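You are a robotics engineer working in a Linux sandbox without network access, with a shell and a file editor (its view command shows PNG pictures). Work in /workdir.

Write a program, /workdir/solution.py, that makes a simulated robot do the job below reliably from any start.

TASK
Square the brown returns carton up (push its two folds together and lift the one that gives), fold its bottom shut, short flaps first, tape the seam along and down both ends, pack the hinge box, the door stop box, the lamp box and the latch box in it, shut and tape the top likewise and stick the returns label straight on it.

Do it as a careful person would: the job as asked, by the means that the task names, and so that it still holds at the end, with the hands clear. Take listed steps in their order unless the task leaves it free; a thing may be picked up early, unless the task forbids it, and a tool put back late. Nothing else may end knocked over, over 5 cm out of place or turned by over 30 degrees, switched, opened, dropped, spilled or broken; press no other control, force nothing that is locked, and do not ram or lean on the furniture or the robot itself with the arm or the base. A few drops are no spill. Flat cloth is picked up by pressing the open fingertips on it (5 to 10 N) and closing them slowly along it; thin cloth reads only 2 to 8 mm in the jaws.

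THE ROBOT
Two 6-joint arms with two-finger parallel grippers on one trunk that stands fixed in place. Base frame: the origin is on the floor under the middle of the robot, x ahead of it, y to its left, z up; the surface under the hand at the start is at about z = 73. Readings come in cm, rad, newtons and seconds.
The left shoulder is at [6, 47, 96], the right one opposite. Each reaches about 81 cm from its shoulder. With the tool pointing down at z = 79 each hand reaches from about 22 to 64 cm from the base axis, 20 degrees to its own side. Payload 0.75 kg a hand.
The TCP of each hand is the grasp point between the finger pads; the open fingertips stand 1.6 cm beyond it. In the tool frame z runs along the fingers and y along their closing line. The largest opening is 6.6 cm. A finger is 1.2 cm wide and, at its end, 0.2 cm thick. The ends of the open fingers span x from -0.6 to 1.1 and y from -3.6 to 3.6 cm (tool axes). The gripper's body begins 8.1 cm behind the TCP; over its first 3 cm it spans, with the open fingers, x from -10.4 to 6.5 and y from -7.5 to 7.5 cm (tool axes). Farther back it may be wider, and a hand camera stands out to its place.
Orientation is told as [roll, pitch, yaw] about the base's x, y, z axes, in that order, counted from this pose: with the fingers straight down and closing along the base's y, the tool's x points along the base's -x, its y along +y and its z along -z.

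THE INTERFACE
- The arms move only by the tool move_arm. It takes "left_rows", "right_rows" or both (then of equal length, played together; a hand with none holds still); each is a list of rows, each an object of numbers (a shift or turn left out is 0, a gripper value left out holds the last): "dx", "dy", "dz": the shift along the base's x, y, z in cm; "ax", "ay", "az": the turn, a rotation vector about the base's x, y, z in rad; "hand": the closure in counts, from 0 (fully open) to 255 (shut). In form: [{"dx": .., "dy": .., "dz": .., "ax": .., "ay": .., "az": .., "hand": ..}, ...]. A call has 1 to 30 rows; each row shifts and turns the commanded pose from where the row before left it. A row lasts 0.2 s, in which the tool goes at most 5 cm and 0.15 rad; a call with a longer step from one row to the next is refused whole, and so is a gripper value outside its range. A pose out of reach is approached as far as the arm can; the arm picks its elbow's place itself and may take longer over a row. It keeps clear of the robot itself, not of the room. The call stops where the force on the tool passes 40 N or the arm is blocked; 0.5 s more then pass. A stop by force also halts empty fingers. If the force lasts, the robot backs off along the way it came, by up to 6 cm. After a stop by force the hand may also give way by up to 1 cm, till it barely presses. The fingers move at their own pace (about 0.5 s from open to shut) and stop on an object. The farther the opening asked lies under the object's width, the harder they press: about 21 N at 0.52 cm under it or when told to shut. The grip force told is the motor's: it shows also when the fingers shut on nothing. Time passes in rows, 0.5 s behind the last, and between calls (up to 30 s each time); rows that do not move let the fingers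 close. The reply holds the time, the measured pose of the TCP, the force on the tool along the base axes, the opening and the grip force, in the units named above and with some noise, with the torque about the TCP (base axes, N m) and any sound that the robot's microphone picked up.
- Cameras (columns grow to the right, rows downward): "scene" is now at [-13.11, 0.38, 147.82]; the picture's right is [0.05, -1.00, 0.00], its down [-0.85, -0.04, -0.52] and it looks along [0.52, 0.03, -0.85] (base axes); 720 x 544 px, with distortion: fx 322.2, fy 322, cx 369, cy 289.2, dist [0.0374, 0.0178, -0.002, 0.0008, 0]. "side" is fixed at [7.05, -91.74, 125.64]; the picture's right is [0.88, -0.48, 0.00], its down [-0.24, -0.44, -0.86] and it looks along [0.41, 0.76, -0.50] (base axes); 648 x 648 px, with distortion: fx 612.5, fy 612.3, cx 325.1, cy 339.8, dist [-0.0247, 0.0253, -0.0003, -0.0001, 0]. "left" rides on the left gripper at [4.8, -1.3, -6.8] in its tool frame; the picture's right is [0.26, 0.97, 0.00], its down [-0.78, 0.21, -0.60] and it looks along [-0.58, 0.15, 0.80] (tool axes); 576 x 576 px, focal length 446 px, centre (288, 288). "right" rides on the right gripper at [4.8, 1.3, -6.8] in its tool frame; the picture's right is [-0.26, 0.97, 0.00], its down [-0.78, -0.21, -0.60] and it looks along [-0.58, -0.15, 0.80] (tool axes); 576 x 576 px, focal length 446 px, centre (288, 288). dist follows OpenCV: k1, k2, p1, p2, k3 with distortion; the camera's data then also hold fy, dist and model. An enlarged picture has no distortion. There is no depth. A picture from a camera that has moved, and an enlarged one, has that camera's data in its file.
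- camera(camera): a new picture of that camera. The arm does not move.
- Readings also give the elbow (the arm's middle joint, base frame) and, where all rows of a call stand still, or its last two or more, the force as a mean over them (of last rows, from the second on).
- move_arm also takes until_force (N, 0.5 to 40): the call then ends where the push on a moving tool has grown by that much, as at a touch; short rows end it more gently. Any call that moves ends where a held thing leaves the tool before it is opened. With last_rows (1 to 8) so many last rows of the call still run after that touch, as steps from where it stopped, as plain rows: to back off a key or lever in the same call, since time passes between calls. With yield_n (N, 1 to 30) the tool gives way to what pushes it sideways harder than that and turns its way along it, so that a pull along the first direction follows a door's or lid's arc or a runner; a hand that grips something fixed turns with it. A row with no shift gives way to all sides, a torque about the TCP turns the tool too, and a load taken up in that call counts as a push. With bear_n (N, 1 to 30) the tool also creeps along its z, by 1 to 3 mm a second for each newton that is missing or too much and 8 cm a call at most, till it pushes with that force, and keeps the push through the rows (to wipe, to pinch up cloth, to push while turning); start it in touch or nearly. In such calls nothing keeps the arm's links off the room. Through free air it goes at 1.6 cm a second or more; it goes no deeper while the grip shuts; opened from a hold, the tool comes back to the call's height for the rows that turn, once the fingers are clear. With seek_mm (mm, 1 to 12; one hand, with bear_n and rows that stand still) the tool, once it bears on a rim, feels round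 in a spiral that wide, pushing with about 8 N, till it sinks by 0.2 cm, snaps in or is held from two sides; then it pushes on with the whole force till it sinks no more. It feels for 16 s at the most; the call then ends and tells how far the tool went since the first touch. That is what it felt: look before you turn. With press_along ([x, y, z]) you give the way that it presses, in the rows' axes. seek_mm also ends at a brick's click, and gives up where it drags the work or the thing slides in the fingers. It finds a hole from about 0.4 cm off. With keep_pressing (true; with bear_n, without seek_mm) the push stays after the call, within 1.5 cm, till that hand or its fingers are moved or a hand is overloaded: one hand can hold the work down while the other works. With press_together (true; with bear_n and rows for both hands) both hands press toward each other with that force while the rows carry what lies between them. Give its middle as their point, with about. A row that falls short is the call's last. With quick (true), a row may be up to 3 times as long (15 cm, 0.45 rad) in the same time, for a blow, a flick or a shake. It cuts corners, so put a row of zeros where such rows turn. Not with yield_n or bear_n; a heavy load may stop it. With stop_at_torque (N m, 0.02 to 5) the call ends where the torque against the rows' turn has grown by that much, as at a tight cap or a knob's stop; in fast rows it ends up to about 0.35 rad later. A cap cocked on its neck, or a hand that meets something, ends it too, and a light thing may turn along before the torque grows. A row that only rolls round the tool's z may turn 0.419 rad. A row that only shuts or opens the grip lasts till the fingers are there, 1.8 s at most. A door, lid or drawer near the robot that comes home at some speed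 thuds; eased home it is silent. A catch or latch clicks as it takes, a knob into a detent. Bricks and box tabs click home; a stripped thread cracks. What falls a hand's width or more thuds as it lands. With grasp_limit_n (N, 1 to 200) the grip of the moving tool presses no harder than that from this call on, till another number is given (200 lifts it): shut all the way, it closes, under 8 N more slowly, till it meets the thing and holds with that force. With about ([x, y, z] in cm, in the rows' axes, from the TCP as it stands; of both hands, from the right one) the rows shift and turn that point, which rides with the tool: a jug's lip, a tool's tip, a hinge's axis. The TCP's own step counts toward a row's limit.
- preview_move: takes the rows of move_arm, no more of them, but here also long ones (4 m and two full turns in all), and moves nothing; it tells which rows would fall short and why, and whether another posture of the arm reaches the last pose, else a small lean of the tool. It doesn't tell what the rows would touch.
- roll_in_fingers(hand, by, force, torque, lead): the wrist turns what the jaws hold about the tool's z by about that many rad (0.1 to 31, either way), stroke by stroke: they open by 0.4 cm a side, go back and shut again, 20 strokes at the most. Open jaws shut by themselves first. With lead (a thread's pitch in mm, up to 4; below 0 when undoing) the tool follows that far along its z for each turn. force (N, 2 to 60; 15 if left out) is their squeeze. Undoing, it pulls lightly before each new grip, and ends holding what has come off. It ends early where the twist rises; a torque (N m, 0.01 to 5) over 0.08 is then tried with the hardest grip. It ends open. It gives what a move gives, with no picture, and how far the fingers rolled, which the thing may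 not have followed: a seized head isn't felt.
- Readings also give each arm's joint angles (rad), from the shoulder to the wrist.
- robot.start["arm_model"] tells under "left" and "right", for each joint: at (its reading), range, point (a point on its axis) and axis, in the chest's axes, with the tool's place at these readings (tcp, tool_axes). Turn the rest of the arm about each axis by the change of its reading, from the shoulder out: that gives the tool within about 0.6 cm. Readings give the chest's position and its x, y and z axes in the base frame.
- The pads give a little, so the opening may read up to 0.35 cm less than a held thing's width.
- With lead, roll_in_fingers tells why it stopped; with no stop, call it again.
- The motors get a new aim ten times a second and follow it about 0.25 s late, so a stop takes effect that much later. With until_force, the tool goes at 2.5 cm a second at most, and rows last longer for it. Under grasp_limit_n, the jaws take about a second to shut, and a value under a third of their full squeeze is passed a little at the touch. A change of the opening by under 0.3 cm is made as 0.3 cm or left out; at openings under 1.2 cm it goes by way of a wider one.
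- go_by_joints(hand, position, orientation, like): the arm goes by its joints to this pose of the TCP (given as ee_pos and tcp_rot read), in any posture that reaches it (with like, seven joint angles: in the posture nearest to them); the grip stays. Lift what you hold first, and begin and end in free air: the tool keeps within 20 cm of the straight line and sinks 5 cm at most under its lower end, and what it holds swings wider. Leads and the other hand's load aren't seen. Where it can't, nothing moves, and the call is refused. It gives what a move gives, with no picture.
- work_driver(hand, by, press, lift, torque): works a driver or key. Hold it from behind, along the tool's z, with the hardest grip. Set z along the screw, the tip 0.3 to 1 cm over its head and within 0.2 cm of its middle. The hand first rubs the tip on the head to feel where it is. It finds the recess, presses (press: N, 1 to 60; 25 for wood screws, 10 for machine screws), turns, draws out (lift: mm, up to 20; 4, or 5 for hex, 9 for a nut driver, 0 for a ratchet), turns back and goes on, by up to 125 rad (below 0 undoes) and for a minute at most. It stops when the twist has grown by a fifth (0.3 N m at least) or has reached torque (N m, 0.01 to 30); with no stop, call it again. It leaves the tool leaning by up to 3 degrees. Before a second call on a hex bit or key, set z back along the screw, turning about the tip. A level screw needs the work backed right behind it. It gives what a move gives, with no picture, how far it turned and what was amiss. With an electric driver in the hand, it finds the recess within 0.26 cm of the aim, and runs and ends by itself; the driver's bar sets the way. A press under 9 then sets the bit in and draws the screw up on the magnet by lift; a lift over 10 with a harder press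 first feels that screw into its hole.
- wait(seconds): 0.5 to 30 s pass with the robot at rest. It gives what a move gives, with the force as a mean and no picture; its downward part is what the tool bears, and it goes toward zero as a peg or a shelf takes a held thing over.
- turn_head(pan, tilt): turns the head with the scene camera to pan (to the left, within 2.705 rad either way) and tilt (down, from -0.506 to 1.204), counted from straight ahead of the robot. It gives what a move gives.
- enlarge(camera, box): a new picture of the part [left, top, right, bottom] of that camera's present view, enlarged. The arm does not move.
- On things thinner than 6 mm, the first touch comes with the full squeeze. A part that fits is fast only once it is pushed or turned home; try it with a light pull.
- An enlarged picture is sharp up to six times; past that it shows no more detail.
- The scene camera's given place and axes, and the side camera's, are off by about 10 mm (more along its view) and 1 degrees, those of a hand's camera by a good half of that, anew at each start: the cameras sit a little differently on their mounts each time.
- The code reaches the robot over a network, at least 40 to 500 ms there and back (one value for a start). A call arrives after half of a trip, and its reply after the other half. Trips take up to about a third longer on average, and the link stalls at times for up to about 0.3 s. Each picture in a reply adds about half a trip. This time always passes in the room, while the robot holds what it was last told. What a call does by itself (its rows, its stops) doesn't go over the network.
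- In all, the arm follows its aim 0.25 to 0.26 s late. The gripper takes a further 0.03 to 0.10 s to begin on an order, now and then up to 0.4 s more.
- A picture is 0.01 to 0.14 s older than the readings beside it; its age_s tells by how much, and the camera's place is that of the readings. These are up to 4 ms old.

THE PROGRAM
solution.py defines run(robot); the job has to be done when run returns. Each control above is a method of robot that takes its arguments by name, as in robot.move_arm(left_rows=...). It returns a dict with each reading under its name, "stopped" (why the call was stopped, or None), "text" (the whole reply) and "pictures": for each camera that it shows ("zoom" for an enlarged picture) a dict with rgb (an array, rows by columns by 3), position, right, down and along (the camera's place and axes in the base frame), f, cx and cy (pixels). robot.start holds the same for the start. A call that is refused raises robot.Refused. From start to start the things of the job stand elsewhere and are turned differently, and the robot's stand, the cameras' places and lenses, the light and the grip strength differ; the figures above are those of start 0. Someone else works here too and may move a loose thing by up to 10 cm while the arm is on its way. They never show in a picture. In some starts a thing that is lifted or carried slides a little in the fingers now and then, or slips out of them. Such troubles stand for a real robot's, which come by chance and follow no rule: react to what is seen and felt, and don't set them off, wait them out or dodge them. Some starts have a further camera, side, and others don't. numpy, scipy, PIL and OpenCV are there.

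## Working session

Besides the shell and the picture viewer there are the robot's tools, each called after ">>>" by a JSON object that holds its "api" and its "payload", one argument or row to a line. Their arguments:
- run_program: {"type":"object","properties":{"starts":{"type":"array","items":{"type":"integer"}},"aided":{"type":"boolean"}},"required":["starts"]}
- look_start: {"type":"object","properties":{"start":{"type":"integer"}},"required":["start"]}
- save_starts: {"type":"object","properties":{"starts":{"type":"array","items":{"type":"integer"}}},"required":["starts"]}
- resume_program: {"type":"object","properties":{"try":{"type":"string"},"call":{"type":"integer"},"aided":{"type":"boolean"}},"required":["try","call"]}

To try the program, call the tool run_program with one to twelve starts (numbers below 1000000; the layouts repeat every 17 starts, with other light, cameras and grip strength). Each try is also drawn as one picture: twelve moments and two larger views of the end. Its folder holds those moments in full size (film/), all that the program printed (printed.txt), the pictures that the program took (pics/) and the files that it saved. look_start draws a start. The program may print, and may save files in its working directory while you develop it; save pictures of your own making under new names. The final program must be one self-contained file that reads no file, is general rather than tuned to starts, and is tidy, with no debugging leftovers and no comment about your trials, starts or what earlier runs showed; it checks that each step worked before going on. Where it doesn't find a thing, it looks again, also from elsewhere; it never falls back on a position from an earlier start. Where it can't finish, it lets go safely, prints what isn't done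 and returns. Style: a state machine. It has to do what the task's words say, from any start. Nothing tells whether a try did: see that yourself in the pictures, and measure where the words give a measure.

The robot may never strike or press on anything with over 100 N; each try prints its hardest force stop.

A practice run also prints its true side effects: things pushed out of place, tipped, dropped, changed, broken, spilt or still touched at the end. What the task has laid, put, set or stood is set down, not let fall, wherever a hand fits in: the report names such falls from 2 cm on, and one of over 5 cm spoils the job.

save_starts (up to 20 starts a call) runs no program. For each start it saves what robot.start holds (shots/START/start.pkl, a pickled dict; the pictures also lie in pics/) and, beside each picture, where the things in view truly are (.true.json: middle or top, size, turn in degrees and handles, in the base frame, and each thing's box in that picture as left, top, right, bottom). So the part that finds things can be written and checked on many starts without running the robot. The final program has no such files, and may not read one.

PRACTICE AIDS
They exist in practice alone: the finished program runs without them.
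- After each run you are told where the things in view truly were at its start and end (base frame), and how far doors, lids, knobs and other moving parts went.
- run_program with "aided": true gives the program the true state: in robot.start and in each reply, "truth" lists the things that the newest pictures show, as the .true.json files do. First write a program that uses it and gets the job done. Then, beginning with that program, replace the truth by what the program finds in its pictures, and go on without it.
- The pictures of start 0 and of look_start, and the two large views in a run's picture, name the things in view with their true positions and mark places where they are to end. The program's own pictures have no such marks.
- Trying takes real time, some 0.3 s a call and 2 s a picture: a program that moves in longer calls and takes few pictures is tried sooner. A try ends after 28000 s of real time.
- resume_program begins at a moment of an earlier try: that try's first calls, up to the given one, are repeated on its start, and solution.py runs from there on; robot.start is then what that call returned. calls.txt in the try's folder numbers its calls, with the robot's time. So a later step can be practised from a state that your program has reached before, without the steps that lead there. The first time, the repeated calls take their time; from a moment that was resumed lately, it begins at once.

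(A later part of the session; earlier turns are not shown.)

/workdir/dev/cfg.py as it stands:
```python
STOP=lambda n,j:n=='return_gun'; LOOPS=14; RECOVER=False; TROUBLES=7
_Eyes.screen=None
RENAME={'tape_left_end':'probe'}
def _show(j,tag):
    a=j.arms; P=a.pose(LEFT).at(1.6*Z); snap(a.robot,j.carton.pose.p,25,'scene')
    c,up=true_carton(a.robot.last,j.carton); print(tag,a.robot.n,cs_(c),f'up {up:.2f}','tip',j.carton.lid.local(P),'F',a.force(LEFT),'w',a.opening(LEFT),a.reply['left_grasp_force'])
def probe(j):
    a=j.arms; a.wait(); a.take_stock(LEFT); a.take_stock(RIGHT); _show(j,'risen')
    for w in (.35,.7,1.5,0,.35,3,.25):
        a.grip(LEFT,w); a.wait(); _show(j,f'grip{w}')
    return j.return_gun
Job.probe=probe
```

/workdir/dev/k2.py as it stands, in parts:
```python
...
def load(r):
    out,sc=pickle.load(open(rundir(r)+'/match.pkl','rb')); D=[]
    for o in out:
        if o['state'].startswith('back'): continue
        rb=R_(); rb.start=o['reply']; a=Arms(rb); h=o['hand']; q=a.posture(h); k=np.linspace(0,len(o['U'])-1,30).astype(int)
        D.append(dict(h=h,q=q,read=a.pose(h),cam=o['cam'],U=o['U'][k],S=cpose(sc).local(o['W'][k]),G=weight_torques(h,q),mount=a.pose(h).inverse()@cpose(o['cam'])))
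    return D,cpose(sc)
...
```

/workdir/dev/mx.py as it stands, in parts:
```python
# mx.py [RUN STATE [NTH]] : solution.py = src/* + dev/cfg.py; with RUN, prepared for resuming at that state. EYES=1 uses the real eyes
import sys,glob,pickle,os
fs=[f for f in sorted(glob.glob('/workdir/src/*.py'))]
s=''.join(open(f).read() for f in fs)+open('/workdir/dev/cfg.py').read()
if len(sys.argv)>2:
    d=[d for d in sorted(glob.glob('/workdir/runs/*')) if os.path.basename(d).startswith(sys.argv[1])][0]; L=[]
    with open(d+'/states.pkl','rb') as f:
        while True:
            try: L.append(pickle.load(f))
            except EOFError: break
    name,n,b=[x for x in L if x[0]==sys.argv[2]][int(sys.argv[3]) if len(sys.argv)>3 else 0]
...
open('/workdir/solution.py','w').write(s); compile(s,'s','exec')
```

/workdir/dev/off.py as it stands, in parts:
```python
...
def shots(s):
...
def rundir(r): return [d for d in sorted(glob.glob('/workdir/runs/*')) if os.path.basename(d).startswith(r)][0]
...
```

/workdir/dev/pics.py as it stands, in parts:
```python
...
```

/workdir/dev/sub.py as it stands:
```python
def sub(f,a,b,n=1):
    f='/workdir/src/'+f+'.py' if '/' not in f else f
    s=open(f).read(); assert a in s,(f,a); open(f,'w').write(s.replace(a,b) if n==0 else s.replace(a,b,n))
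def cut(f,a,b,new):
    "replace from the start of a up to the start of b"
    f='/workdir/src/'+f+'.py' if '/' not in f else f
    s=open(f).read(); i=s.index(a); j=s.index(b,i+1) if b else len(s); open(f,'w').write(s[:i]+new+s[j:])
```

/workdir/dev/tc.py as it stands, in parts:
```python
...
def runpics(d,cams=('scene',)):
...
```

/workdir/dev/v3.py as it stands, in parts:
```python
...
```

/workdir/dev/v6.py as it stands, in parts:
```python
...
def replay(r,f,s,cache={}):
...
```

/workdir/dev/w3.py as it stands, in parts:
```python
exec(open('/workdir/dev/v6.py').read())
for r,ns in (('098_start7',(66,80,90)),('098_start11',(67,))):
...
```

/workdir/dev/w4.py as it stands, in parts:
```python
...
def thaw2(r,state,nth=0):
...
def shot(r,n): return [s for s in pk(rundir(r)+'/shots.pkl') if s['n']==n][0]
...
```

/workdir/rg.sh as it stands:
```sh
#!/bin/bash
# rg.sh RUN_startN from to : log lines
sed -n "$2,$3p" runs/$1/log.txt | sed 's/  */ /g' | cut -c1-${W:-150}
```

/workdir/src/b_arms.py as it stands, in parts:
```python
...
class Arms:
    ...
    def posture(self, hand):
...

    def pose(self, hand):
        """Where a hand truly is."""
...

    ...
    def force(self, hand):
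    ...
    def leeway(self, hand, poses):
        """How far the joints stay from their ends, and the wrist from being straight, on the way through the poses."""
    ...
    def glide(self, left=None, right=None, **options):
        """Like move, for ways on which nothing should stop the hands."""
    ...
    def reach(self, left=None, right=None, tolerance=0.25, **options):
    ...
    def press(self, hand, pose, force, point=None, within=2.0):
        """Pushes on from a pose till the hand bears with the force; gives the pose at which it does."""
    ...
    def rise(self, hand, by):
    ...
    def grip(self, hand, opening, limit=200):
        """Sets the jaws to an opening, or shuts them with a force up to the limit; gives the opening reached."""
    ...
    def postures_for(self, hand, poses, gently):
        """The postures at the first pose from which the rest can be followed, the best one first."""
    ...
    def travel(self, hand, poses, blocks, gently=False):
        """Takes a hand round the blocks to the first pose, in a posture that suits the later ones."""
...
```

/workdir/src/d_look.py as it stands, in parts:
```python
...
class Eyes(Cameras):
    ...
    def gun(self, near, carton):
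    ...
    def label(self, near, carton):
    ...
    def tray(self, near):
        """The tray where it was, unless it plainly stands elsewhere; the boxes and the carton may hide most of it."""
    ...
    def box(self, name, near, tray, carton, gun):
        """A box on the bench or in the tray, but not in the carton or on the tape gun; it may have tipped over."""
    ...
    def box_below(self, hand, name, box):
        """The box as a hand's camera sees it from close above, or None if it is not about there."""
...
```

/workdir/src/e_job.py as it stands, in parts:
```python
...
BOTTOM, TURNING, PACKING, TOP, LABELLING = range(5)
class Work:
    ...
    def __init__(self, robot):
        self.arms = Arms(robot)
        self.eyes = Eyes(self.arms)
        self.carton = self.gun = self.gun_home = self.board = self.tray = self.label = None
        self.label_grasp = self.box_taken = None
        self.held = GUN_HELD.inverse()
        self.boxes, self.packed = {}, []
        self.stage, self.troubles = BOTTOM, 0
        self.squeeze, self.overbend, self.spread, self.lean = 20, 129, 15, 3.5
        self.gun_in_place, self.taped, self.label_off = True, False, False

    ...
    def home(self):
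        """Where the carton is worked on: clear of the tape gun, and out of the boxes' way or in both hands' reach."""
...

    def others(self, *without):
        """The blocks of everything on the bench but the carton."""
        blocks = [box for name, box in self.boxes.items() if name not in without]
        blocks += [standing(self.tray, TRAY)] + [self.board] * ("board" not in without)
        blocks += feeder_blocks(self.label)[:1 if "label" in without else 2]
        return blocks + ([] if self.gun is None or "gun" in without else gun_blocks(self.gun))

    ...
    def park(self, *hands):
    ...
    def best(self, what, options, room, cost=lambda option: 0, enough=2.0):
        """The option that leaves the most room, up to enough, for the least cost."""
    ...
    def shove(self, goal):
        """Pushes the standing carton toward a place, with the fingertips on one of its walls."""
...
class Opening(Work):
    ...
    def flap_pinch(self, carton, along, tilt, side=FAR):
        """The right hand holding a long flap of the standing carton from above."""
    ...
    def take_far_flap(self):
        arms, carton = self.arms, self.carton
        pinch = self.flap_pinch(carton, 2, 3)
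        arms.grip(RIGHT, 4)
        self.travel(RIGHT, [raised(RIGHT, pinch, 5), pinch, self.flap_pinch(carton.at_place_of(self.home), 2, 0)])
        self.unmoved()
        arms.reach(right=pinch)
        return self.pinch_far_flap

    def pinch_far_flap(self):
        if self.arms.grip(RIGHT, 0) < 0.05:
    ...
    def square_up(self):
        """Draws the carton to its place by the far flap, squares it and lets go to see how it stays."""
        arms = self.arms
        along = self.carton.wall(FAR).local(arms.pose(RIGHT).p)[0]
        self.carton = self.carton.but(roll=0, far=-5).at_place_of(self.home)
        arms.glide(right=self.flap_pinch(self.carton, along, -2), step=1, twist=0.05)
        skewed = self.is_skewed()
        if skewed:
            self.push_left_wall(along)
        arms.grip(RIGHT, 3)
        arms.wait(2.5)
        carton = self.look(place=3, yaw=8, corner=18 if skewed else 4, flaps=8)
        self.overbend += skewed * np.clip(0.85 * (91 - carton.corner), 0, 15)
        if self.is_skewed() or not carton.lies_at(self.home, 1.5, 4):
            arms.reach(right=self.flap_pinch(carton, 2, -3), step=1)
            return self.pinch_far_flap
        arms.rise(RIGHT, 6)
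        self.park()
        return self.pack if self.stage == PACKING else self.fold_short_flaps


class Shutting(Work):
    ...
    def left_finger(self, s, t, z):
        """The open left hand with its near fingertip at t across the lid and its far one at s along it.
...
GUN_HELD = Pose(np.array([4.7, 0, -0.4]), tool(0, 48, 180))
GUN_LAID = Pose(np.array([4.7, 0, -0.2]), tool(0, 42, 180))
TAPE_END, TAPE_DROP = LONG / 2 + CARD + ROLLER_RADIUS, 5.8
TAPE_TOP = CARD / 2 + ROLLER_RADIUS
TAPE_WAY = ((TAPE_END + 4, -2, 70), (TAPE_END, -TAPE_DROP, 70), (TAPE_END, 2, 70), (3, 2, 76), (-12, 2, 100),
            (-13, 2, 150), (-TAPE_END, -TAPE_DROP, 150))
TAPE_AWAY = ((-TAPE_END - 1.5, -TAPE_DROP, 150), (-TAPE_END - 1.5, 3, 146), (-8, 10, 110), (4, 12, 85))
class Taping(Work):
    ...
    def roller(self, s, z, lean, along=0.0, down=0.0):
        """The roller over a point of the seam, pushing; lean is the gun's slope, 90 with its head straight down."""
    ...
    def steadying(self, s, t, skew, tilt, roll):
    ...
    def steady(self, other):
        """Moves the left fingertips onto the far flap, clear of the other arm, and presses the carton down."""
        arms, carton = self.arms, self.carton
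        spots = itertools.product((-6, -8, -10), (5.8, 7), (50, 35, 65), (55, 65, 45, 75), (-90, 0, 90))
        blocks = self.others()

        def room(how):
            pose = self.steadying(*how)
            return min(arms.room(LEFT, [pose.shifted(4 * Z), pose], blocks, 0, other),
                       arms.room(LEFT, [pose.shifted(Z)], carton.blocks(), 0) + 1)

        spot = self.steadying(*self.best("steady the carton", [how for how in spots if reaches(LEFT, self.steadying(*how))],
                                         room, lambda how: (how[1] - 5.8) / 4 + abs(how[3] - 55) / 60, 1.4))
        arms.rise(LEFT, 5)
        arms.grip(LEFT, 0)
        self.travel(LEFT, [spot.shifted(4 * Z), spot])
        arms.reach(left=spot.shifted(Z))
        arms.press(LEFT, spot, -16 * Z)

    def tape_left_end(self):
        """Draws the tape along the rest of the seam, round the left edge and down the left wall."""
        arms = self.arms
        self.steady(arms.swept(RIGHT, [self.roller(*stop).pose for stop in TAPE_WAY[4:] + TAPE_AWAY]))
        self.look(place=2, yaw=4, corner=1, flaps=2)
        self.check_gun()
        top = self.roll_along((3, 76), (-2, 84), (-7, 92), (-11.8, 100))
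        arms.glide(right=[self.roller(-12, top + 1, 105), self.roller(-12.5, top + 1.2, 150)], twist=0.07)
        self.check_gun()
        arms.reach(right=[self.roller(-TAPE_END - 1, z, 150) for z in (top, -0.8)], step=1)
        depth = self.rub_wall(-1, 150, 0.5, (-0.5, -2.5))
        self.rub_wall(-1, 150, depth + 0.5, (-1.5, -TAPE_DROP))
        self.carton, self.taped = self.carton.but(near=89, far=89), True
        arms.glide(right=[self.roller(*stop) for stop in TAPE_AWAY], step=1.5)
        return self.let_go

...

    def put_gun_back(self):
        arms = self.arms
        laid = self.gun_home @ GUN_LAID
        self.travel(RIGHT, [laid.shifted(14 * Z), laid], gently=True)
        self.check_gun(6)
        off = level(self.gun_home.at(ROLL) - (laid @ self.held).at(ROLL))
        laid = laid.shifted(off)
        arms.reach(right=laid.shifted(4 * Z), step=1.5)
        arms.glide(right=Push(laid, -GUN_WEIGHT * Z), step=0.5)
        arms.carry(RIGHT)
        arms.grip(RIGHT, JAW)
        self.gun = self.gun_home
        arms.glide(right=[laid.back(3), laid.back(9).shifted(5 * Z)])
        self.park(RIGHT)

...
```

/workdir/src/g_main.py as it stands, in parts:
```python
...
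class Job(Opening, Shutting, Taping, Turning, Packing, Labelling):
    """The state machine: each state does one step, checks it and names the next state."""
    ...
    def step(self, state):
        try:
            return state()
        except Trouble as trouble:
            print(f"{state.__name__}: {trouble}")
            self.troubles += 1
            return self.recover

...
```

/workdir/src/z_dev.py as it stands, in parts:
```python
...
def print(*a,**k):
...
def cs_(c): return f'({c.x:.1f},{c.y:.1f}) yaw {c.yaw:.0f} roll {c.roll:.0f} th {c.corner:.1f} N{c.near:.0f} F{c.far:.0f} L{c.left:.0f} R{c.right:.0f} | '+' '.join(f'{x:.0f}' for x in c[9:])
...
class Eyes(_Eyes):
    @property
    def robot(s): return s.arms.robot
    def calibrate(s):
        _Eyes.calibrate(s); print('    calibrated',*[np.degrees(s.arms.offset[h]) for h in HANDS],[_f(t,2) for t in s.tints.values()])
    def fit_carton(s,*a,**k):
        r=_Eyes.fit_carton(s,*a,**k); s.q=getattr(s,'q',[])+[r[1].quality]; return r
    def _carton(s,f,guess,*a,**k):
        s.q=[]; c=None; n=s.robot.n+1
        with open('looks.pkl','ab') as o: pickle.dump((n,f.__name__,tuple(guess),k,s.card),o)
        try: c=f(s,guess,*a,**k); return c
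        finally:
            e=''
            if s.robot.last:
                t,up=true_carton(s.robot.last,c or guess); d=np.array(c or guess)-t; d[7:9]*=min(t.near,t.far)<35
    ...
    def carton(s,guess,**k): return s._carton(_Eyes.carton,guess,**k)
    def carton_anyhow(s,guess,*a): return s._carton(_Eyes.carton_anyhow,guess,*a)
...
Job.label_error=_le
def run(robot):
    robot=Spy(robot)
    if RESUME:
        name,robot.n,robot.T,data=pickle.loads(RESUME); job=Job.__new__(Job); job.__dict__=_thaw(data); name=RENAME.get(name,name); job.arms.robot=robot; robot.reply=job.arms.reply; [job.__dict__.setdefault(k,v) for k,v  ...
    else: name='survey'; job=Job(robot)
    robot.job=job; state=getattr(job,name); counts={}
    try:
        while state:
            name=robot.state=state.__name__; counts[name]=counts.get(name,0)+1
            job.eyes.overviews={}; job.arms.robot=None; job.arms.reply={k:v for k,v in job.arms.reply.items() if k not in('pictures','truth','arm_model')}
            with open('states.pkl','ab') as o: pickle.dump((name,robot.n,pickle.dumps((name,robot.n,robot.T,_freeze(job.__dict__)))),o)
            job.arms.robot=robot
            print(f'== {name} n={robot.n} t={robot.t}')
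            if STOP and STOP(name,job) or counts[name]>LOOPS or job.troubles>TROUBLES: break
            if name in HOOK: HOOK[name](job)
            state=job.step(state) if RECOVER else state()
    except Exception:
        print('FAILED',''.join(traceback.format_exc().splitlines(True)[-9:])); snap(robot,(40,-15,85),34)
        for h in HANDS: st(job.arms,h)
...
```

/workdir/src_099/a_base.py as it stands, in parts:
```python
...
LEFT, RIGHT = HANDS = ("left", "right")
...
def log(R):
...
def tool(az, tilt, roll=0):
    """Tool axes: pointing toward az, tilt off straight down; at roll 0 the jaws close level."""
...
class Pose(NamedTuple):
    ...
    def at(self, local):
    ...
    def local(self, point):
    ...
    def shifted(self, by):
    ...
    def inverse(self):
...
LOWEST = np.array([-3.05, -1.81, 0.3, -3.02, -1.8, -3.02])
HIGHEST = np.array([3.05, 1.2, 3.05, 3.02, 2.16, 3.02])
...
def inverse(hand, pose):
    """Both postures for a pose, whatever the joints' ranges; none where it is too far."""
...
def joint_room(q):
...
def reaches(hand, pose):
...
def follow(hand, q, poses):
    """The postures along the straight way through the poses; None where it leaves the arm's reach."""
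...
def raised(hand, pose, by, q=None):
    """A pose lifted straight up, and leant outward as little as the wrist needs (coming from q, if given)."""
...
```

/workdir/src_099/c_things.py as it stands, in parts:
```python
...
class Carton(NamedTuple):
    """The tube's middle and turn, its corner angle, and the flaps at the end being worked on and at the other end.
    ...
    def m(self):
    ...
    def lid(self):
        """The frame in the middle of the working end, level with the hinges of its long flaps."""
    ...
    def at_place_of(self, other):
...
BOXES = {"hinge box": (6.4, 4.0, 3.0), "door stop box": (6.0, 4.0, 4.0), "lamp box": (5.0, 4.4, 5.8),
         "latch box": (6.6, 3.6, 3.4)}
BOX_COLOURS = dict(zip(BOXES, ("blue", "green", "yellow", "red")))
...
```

```bash
cd /workdir && cat dev/w4.py | head -30; cat > dev/x1.py <<'E'
import sys,glob
exec(''.join(open(f).read() for f in sorted(glob.glob('/workdir/src/[a-g]*.py'))))
class R:
    start=__import__('pickle').load(open(sorted(glob.glob('/workdir/shots/*/start.pkl'))[0],'rb')); Refused=KeyError
j=Job(R())
def way(L):
    return [(TAPE_END + 4, -2, 70), (TAPE_END, -TAPE_DROP, 70), (TAPE_END, 2, 70), (3, 2, 76), (-12, 2, 100),(-13, 2, L), (-TAPE_END-1, 1.4, L),(-TAPE_END+1.5, -TAPE_DROP, L),(-TAPE_END - 1.5, -TAPE_DROP, L), (-TAPE_END - 1.5, 3, L-4), (-8, 10, 110), (4, 12, 85)]
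for other in (0,90):
  for hold in (35,53):
    j.held=Pose(np.array([4.7,0,-.4]),tool(0,hold,180)).inverse()
    for x,y,yaw in ((38.5,-22,-55),(35.3,-22,-63),(36,-19,-60),(38.5,-18,-55),(41,-22,-50),(38.5,-26,-55)):
        j.carton=Carton(x,y,yaw,0,90,90,90,90,90,*[other]*4)
        print(other,hold,(x,y,yaw),[round(float(j.arms.leeway(RIGHT,[j.roller(*s).pose for s in way(L)])),2) for L in (140,145,150,158)])
E
python3 dev/x1.py
```

```text
exec(open('/workdir/dev/off.py').read())
def thaw2(r,state,nth=0):
    j,T=thaw(r,state,nth); SHOULDER.update({h:SHOULDER_AS_TOLD[h]+j.arms.shift[h] for h in HANDS}); return j
def shot(r,n): return [s for s in pk(rundir(r)+'/shots.pkl') if s['n']==n][0]
if __name__=='__main__':
  for r,n,k in (('099_start0',890,1),('099_start8',1019,-5)):
    j=thaw2(r,'tape_left_end',-1); a=j.arms; a.reply=shot(r,n)['reply']; c=j.carton
    print(r,'steady',c.lid.local(a.pose(LEFT).at(1.6*Z)),a.posture(LEFT),a.force(LEFT))
    q=nearest_posture(LEFT,raised(LEFT,a.pose(LEFT),6,a.posture(LEFT)),a.posture(LEFT)); print(' risen',c.lid.local(forward(LEFT,q).at(1.6*Z)),q)
    J=[x for x in pk(rundir(r)+'/states.pkl') if x[0]=='recover']; 
    for i,x in enumerate(J):
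        if x[1]>n: break
    j2=thaw2(r,'recover',i); b=j2.arms
    for h in HANDS: print(' after',h,b.pose(h).p,c.lid.local(b.pose(h).at(1.6*Z)),b.posture(h),b.force(h))
    print(' park',inverse(LEFT,PARK[LEFT]))
0 35 (38.5, -22, -55) [0.51, 0.51, 0.51, 0.49]
0 35 (35.3, -22, -63) [0.52, 0.52, 0.45, 0.32]
0 35 (36, -19, -60) [0.5, 0.48, 0.4, 0.26]
0 35 (38.5, -18, -55) [0.49, 0.49, 0.48, 0.35]
0 35 (41, -22, -50) [0.51, 0.51, 0.51, 0.51]
0 35 (38.5, -26, -55) [0.53, 0.53, 0.53, 0.53]
0 53 (38.5, -22, -55) [0.46, 0.41, 0.37, 0.3]
0 53 (35.3, -22, -63) [0.26, 0.19, -1.0, -1.0]
0 53 (36, -19, -60) [0.07, -1.0, -1.0, -1.0]
0 53 (38.5, -18, -55) [0.37, 0.24, 0.03, -1.0]
0 53 (41, -22, -50) [0.58, 0.53, 0.49, 0.42]
0 53 (38.5, -26, -55) [0.51, 0.46, 0.42, 0.35]
90 35 (38.5, -22, -55) [0.22, 0.22, 0.22, 0.22]
90 35 (35.3, -22, -63) [0.21, 0.21, 0.21, 0.17]
90 35 (36, -19, -60) [0.2, 0.2, 0.2, 0.11]
90 35 (38.5, -18, -55) [0.2, 0.2, 0.2, 0.2]
90 35 (41, -22, -50) [0.22, 0.22, 0.22, 0.22]
90 35 (38.5, -26, -55) [0.24, 0.24, 0.24, 0.24]
90 53 (38.5, -22, -55) [0.51, 0.42, 0.32, 0.16]
90 53 (35.3, -22, -63) [0.36, 0.24, 0.12, -1.0]
90 53 (36, -19, -60) [0.29, 0.16, 0.0, -1.0]
90 53 (38.5, -18, -55) [0.37, 0.26, 0.15, -0.1]
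90 53 (41, -22, -50) [0.6, 0.51, 0.43, 0.28]
90 53 (38.5, -26, -55) [0.63, 0.54, 0.45, 0.31]
```

```bash
cd /workdir && cat > dev/x2.py <<'E'
exec(open('/workdir/dev/x1.py').read().split('for other')[0])
h=Pose(np.array([4.7,0,-.4]),tool(0,60,180)); print(np.degrees(log(GUN_HELD.R@h.R.T)))
for other in (0,90):
  for hold in (60,):
    j.held=Pose(np.array([4.7,0,-.4]),tool(0,hold,180)).inverse()
    for yaw in (-63,-55,-48):
      for y in (-18,-22,-25):
        o=[]
        for x in (35.5,38.5,41):
            j.carton=Carton(x,y,yaw,0,90,90,90,90,90,*[other]*4)
            o.append([round(float(j.arms.leeway(RIGHT,[j.roller(*s).pose for s in w])),2) for w in (way(150),way(146)[:8])]+[round(float(j.arms.leeway(LEFT,[j.left_finger(-9.5,-3.3,.6)])),2)])
        print(other,hold,yaw,y,o)
E
python3 dev/x2.py; grep -a -h "blue tape gun" runs/099_*/log.txt | grep -a "scene" | awk '{print $7,$8,$10}' | sort | uniq | awk 'NR%4==0' | head -12; python3 - <<'E'
import glob,json,pickle
for d in sorted(glob.glob('/workdir/shots/*'),key=lambda s:int(s.split('/')[-1]))[:17]:
    T={}
    for f in glob.glob(d+'/pics/*.true.json'):
        x=json.load(open(f)); x=x if isinstance(x,list) else x.get('things',x)
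        for t in x: T[t['name']]=t
    print(d.split('/')[-1],[ (k[:9],T[k].get('centre',T[k].get('middle'))[:2],T[k].get('yaw')) for k in T if 'gun' in k or 'leaflet' in k],end='; ')
E
```

```text
[ 4.80925042e-16  1.20000000e+01 -3.49412496e-16]
0 60 -63 -18 [[-1.0, -1.0, 0.56], [-1.0, -1.0, 0.52], [-1.0, -1.0, 0.48]]
0 60 -63 -22 [[-1.0, -1.0, 0.5], [-1.0, -1.0, 0.48], [-1.0, -1.0, 0.45]]
0 60 -63 -25 [[0.07, 0.13, 0.39], [0.11, 0.17, 0.36], [0.03, 0.2, 0.33]]
0 60 -55 -18 [[-1.0, -1.0, 0.58], [-1.0, -1.0, 0.54], [-1.0, -1.0, 0.5]]
0 60 -55 -22 [[0.16, 0.21, 0.5], [0.21, 0.26, 0.48], [0.25, 0.3, 0.46]]
0 60 -55 -25 [[0.23, 0.27, 0.39], [0.28, 0.32, 0.37], [0.32, 0.36, 0.34]]
0 60 -48 -18 [[0.21, 0.26, 0.6], [0.27, 0.31, 0.55], [0.31, 0.36, 0.52]]
0 60 -48 -22 [[0.29, 0.33, 0.5], [0.34, 0.38, 0.48], [0.39, 0.43, 0.45]]
0 60 -48 -25 [[0.32, 0.36, 0.39], [0.38, 0.42, 0.36], [0.43, 0.46, 0.34]]
90 60 -63 -18 [[-1.0, -1.0, 0.47], [-1.0, -1.0, 0.45], [-1.0, -1.0, 0.43]]
90 60 -63 -22 [[-1.0, 0.17, 0.36], [-1.0, 0.17, 0.34], [-1.0, 0.13, 0.31]]
90 60 -63 -25 [[0.19, 0.27, 0.26], [0.18, 0.31, 0.23], [0.17, 0.34, 0.21]]
90 60 -55 -18 [[-0.04, 0.2, 0.47], [-0.01, 0.2, 0.45], [-0.02, 0.2, 0.43]]
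90 60 -55 -22 [[0.24, 0.35, 0.36], [0.25, 0.39, 0.34], [0.25, 0.42, 0.32]]
90 60 -55 -25 [[0.35, 0.4, 0.26], [0.37, 0.45, 0.24], [0.37, 0.48, 0.21]]
90 60 -48 -18 [[0.24, 0.39, 0.47], [0.26, 0.42, 0.45], [0.26, 0.42, 0.43]]
90 60 -48 -22 [[0.39, 0.46, 0.36], [0.4, 0.51, 0.34], [0.41, 0.55, 0.32]]
90 60 -48 -25 [[0.45, 0.49, 0.26], [0.5, 0.54, 0.24], [0.5, 0.59, 0.21]]
(34.4 -47.2 20
(34.4 -58.9 9
(34.7 -69.7 18
(34.8 -55.6 7
(34.9 -69.9 18
(35.0 -60.0 4
(35.2 16.2 82
(35.6 21.9 79
(35.8 20.0 64
(36.8 21.3 62
(37.2 -52.8 -76
(38.5 -63.9 4
0 []; 1 []; 2 []; 3 []; 4 []; 5 []; 6 []; 7 []; 8 []; 9 []; 10 []; 11 []; 12 []; 13 []; 14 []; 15 []; 16 []; 
```

```bash
cd /workdir && cat > dev/x3.py <<'E'
__name__='x'; exec(open('/workdir/dev/w4.py').read())
j=thaw2('099_start6','tape_left_end',0); a=j.arms; c=j.carton; print(cs_(c),j.home[:3],a.posture(RIGHT))
a.reply=shot('099_start6',434)['reply']; q=a.posture(RIGHT); print(q, LOWEST, HIGHEST)
for hold in (36,48):
  j.held=Pose(np.array([4.7,0,-.4]),tool(0,hold,180)).inverse()
  P=[j.roller(*s).pose for s in TAPE_WAY+TAPE_AWAY]
  for q0 in inverse(RIGHT,P[0]):
    q=q0; o=[]
    for p in P[1:]:
        w=follow(RIGHT,q,[p])
        if w is None: o.append(None); break
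        q=w[-1]; o.append((round(float(joint_room(w).min()),2),round(float(q[4]),1)))
    print(hold,q0,o)
E
python3 dev/x3.py 2>&1 | tail -12; grep -a "carton n=4[0-3]" runs/099_start6/log.txt | cut -c1-80
```

```text
(34.5,-19.4) yaw -61 roll 0 th 87.9 N88 F92 L95 R94 | 0 0 0 0 (38.5, -22, -55) [ 0.2 -0.4  2.   0.7  0.7 -0.6]
[ 1.4  0.1  1.5 -0.9  1.1  1.1] [-3.  -1.8  0.3 -3.  -1.8 -3. ] [3.  1.2 3.  3.  2.2 3. ]
36 [-0.2 -0.1  2.   1.1  0.9 -1.1] [(0.88, 0.8), (0.88, 0.9), (0.95, 0.6), (0.95, 1.0), (0.52, 1.6), (0.44, 1.6), (0.39, 1.6), (0.39, 1.7), (0.5, 1.3), (0.88, 0.9)]
36 [-0.2 -0.1  2.  -2.1 -0.9  2. ] [(0.88, -0.8), (0.77, -0.9), (0.21, -0.6), (-1.13, -1.0), (-1.38, -1.6), (-1.38, -1.6), (-1.37, -1.6), (-1.37, -1.7), (-1.35, -1.3), (-1.0, -0.9)]
48 [-0.2 -0.   1.8  0.8  1.1 -0.9] [(1.05, 0.9), (1.05, 1.1), (1.06, 0.9), (0.96, 1.2), (0.28, 1.9), (0.28, 1.8), (0.2, 1.8), None]
48 [-0.2 -0.   1.8 -2.3 -1.1  2.3] [(0.67, -0.9), (0.57, -1.1), (0.1, -0.9), (-0.93, -1.2), (-1.32, -1.9), (-1.32, -1.8), (-1.28, -1.8), None]
    carton n=418 (34.5,-19.4) yaw -61 roll 0 th 87.9 N88 F92 L95 R94  q0.81 
    carton n=426 (31.2,-11.4) yaw -61 roll 0 th 90.3 N89 F91 L95 R94  q0.85 
```

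```bash
cd /workdir && ./rg.sh 099_start6 125 139; sed -n 418,427p runs/099_start6/calls.txt | xargs; python3 dev/pics.py 3 500 099_start6:418,426,427
```

```text
 see n=391 scene blue tape gun (40.7 -51.7 75.9) 4 moved 0.0 q0.57 a97 err roller (0.1 0.1 0.0)(-0.0 -0.0 0.5)
== tape_right_end n=396 t=672.2
 carton n=399 (36.2,-20.8) yaw -60 roll 0 th 87.9 N88 F93 L95 R94 q0.80 
 see n=400 blue tape gun (51.0 -45.2 110.8) 139 moved 0.5 q0.75 a107 err roller (0.0 0.2 -0.1)(1.3 0.4 0.8) held (4.9 0.0 -0.5)(-0.2 -6.6 0.7)
 see n=402 blue tape gun (50.4 -44.7 108.4) 120 moved 0.1 q0.67 a104 err roller (-0.0 0.4 -0.2)(1.2 0.4 1.1) held (4.8 0.0 -0.4)(-0.1 -6.4 1.0)
 ! 407 696.2 ['heard: rip']
 ! 414 709.1 ['heard: rip']
 see n=415 blue tape gun (45.1 -37.2 115.3) 117 moved 0.3 q0.65 a105 err roller (-0.1 -0.1 0.1)(1.1 -0.3 -0.6) held (4.9 0.0 -0.4)(-0.5 -8.1 4.2)
 see n=417 blue tape gun (43.1 -33.5 116.3) 105 moved 0.5 q0.69 a97 err roller (-0.1 -0.1 0.0)(0.3 -0.2 -0.8) held (5.0 -0.0 -0.3)(-7.0 -11.4 9.4)
 carton n=418 (34.5,-19.4) yaw -61 roll 0 th 87.9 N88 F92 L95 R94 q0.81 
== tape_left_end n=418 t=711.9
 carton n=426 (31.2,-11.4) yaw -61 roll 0 th 90.3 N89 F91 L95 R94 q0.85 
 see n=427 blue tape gun (41.6 -31.5 114.0) 118 moved 0.9 q0.64 a100 err roller (0.1 0.2 -0.1)(0.9 0.1 0.6) held (4.8 0.0 -0.5)(-0.1 -7.1 1.0)
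 ! 429 735.9 ['heard: snap']
 see n=430 blue tape gun (33.0 -14.6 115.7) 147 moved 0.4 q0.62 a91 err roller (0.1 -0.1 -0.1)(0.4 0.3 -0.3) held (4.6 0.1 -0.5)(0.1 -11.5 -0.9)
418 713.0 s enlarge 419 715.8 s move_arm 420 717.2 s move_arm 421 719.8 s go_by_joints 422 721.7 s go_by_joints 423 723.0 s move_arm 424 724.7 s move_arm 425 725.7 s move_arm 426 726.1 s enlarge 427 727.3 s enlarge
```

View /workdir/v/a.png

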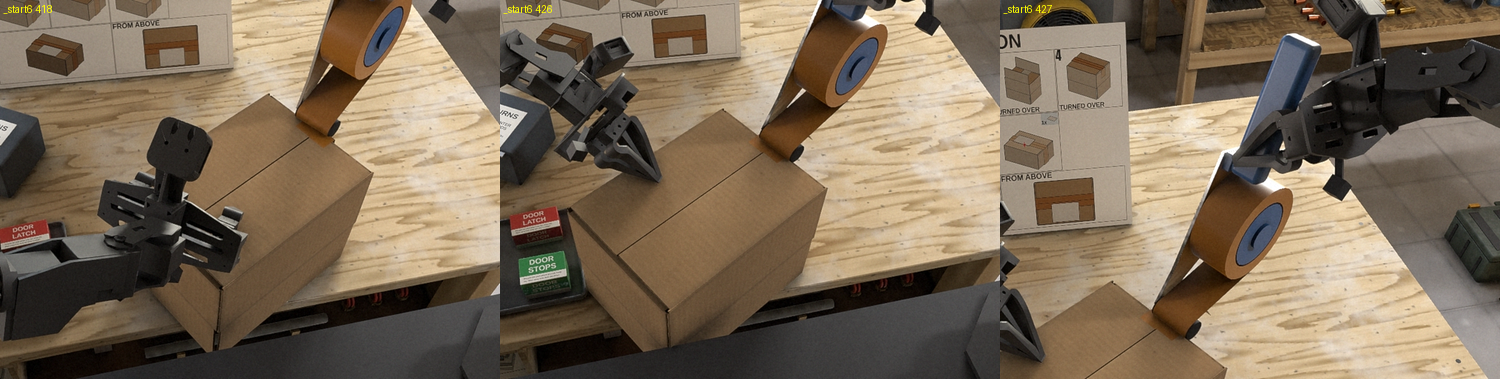

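```bash
cd /workdir && python3 - <<'E'
exec(open('dev/sub.py').read())
cut('e_job','''        spot = self.steadying(*self.best("steady''','''    def tape_left_end''','''        how = self.best("steady the carton", [how for how in spots if reaches(LEFT, self.steadying(*how))], room,
                        lambda how: (how[1] - 5.8) / 4 + abs(how[3] - 55) / 60 + abs(how[4]) / 300, 1.4)
        spot = self.steadying(*how)
        arms.rise(LEFT, 5)
        arms.grip(LEFT, 0)
        self.travel(LEFT, [spot.shifted(4 * Z), spot])
        arms.reach(left=spot.shifted(Z))
        arms.press(LEFT, spot, -FINGERTIP * (1 if how[4] else 1.5) * Z)

''')
sub('e_job','''TAPE_END, TAPE_DROP''','''FINGERTIP = 10  # newtons that one fingertip may press with, without digging into the card
TAPE_END, TAPE_DROP''')
cut('e_job','''        return self.let_go''','''    def put_gun_back''','''        arms.glide(left=arms.goal[LEFT].pose, step=0.5)
        arms.rise(LEFT, 6)
        self.park(LEFT)
        return self.return_gun

''')
# where the far flap can't be reached, the carton is pushed nearer
sub('e_job','''        pinch = self.flap_pinch(carton, 2, 3)
        arms.grip(RIGHT, 4)
        self.travel(RIGHT, [raised(RIGHT, pinch, 5), pinch, self.flap_pinch(carton.at_place_of(self.home), 2, 0)])
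''','''        pinch = self.flap_pinch(carton, 2, 3)
        way = [raised(RIGHT, pinch, 5), pinch, self.flap_pinch(carton.at_place_of(self.home), 2, 0)]
        if not arms.postures_for(RIGHT, way, False):
            self.shove(carton.at_place_of(self.home))
            return self.at_open_end
        arms.grip(RIGHT, 4)
        self.travel(RIGHT, way)
''')
sub('e_job','return self.pack if self.stage == PACKING else self.fold_short_flaps','return self.at_open_end',0)
sub('e_job','''    def others(self, *without):''','''    @property
    def at_open_end(self):
        """The state that works on the standing carton while its flaps are up."""
        return self.pack if self.stage == PACKING else self.fold_short_flaps

    def others(self, *without):''')
sub('g_main','''        except Trouble as trouble:
            print(f"{state.__name__}: {trouble}")''','''        except self.mishaps as trouble:
            print(f"{state.__name__}: {trouble}")''')
sub('g_main','''        except Trouble as trouble:
            print(f"The hands''','''        except self.mishaps as trouble:
            print(f"The hands''')
sub('e_job','''        self.eyes = Eyes(self.arms)
''','''        self.eyes = Eyes(self.arms)
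        self.mishaps = Trouble, robot.Refused, ValueError, IndexError, cv2.error
''')
sub('z_dev','''job.eyes.overviews={}; job.arms.robot=None;''','''job.eyes.overviews={}; job.arms.robot=None; job.mishaps=None;''')
sub('z_dev','''            job.arms.robot=robot
''','''            job.arms.robot=robot; job.mishaps=(Trouble,)
''')
sub('z_dev','''def run(robot):
    robot=Spy''','''_steady=Job.steady
def _st(s,o):
    _steady(s,o); a=s.arms; print('    steady',s.carton.lid.local(a.pose(LEFT).at(1.6*Z)).round(2).tolist(),'P',a.goal[LEFT].force[2],'F',a.force(LEFT))
Job.steady=_st
def run(robot):
    robot=Spy''')
E
echo "STOP=None; LOOPS=14; RECOVER=True; TROUBLES=10" > dev/cfg.py; python3 dev/mx.py
cat > dev/names.py <<'E'
# crude check for undefined names / attributes and unused definitions
import ast,glob,builtins,re
s=''.join(open(f).read() for f in sorted(glob.glob('/workdir/src/[a-g]*.py'))); t=ast.parse(s)
defined=set(dir(builtins)); used=[]; attrs=set(); uattr=[]
for n in ast.walk(t):
    if isinstance(n,(ast.FunctionDef,ast.ClassDef)): defined.add(n.name); attrs.add(n.name)
    elif isinstance(n,ast.arg): defined.add(n.arg)
    elif isinstance(n,ast.alias): defined.add((n.asname or n.name).split('.')[0])
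    elif isinstance(n,ast.ExceptHandler) and n.name: defined.add(n.name)
    elif isinstance(n,ast.Name):
        if isinstance(n.ctx,ast.Store): defined.add(n.id); attrs.add(n.id)
        else: used.append(n.id)
    elif isinstance(n,ast.Attribute):
        if isinstance(n.ctx,ast.Store): attrs.add(n.attr)
        elif isinstance(n.value,ast.Name) and n.value.id in('self','arms','job') or isinstance(n.value,ast.Attribute) and n.value.attr in('arms','eyes','carton'): uattr.append(n.attr)
print('undefined',set(used)-defined,set(uattr)-attrs)
top=[n.name for n in ast.walk(t) if isinstance(n,(ast.FunctionDef,ast.ClassDef))]+[m.id for n in t.body if isinstance(n,ast.Assign) for x in n.targets for m in ast.walk(x) if isinstance(m,ast.Name)]
print('unused',[n for n in top if len(re.findall(r'\b'+n+r'\b',s))<2 and not n.startswith('__')])
print('long',[i+1 for i,l in enumerate(s.split('\n')) if len(l)>125],len(s.split('\n')))
E
python3 dev/names.py
```

```text
undefined set() {'_replace'}
unused ['run']
long [535, 569, 1056, 1249, 1275, 1353, 1359, 1377, 1385, 1407, 1480, 1749, 1840, 1950, 2115, 2395, 2468] 2683
```

```bash
cd /workdir && cat dev/off.py dev/v6.py | cut -c1-220 | head -60
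```

```text
# offline: load the program's modules with a stub robot
import glob,pickle,os,sys,tempfile
os.chdir(tempfile.mkdtemp())
exec(''.join(open(f).read() for f in sorted(glob.glob('/workdir/src/*.py'))))
print=builtins.print
def shots(s):
    import json
    T={}
    for f in glob.glob(f'/workdir/shots/{s}/pics/*.true.json'):
        for t in json.load(open(f))['things']: T[t['name'].replace('brown returns carton','C')]=t
    return T
class Stub:
    class Refused(Exception): pass
    def __init__(s,n=0): s.start=pickle.load(open(f'/workdir/shots/{n}/start.pkl','rb'))
def pk(path):
    L=[]
    with open(path,'rb') as f:
        while True:
            try: L.append(pickle.load(f))
            except EOFError: return L
def rundir(r): return [d for d in sorted(glob.glob('/workdir/runs/*')) if os.path.basename(d).startswith(r)][0]
def thaw(r,state,nth=0):
    name,n,T,data=pickle.loads([x for x in pk(rundir(r)+'/states.pkl') if x[0]==state][nth][2])
    j=Job.__new__(Job); j.__dict__=_thaw(data); return j,T
exec(open('/workdir/dev/v3.py').read())
np.set_printoptions(precision=2)
def replay(r,f,s,cache={}):
    "eyes whose every picture is this one"
    if r not in cache:
        P=[(f_,s_) for f_,s_ in runpics(rundir(r),('scene','left','right')) if s_['state']=='survey']
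        cache[r]={c:bench_tint([calibrated(r,f_,s_)[0] for f_,s_ in P if s_['args']['camera']==c and (c!='scene' or s_['call']=='enlarge')][:8]) for c in('scene','left','right')}
    v,a,e=calibrated(r,f,s,_Eyes); e.tints=cache[r]; e.close_up=lambda *a:v; e.picture=lambda c:v; e.turn_head=lambda *a:0; e.lens=v; a.reply['t']=0
    return v,a,e
```

```bash
cd /workdir && cat > dev/x4.py <<'E'
exec(open('/workdir/dev/v6.py').read())
exec(open('/workdir/dev/w4.py').read().split("if __name__")[0].split('\n',1)[1])
def at(r,n):
    f,s=[(f,s) for f,s in runpics(rundir(r),('scene','left','right')) if s['n']==n][0]
    return replay(r,f,s)
for r,n,k in (('099_start2',626,1),('099_start8',1040,-5)):
    v,a,e=at(r,n); j=thaw2(r,'recover',k); e.card=j.eyes.card; t=time.time()
    print(r,j.stage,cs_(j.carton)); c=e.carton_anyhow(j.carton,(0,) if j.stage>=TOP else (0,90,-90,180),j.stage in(BOTTOM,TOP)); print('  ->',cs_(c),round(time.time()-t,1))
j=thaw2('099_start2','recover',1)
for n,f in ((633,lambda e:e.gun(j.gun,j.carton)),(653,lambda e:e.box('latch box',j.boxes['latch box'],j.tray,j.carton,j.gun).pose),(654,lambda e:e.tray(j.tray)),(655,lambda e:e.label(j.label,j.carton)),(623,lambda e:e.box_below(LEFT,'latch box',j.boxes['latch box']).pose)):
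    v,a,e=at('099_start2',n); e.card=j.eyes.card; t=time.time()
    try: print(n,f(e).p,round(time.time()-t,1))
    except Trouble as x: print(n,x,round(time.time()-t,1))
print(j.gun.p)
E
python3 dev/x4.py 2>&1 | tail -14; python3 dev/pics.py 2 500 099_start2:633,651
```

```text
099_start2 2 (36.9,-28.7) yaw -56 roll 0 th 91.2 N1 F-3 L1 R-1 | 89 89 93 101
  -> (36.8,-28.7) yaw -56 roll 0 th 92.1 N1 F-3 L1 R-1 | 89 89 93 101 1.2
099_start8 3 (38.3,-19.6) yaw -55 roll 0 th 89.9 N89 F89 L91 R93 | 89 89 90 92
  -> (43.7,-5.5) yaw -55 roll 0 th 90.1 N89 F90 L91 R93 | 89 89 90 92 1.7
633 [ 35.01 -56.01  75.9 ] 0.1
653 [39.13 19.14 75.1 ] 0.1
654 [34.22 14.83 73.  ] 0.1
655 [52.5  18.88 80.5 ] 0.2
623 [39.1  19.16 75.1 ] 0.1
[ 35.01 -56.01  75.9 ]
```

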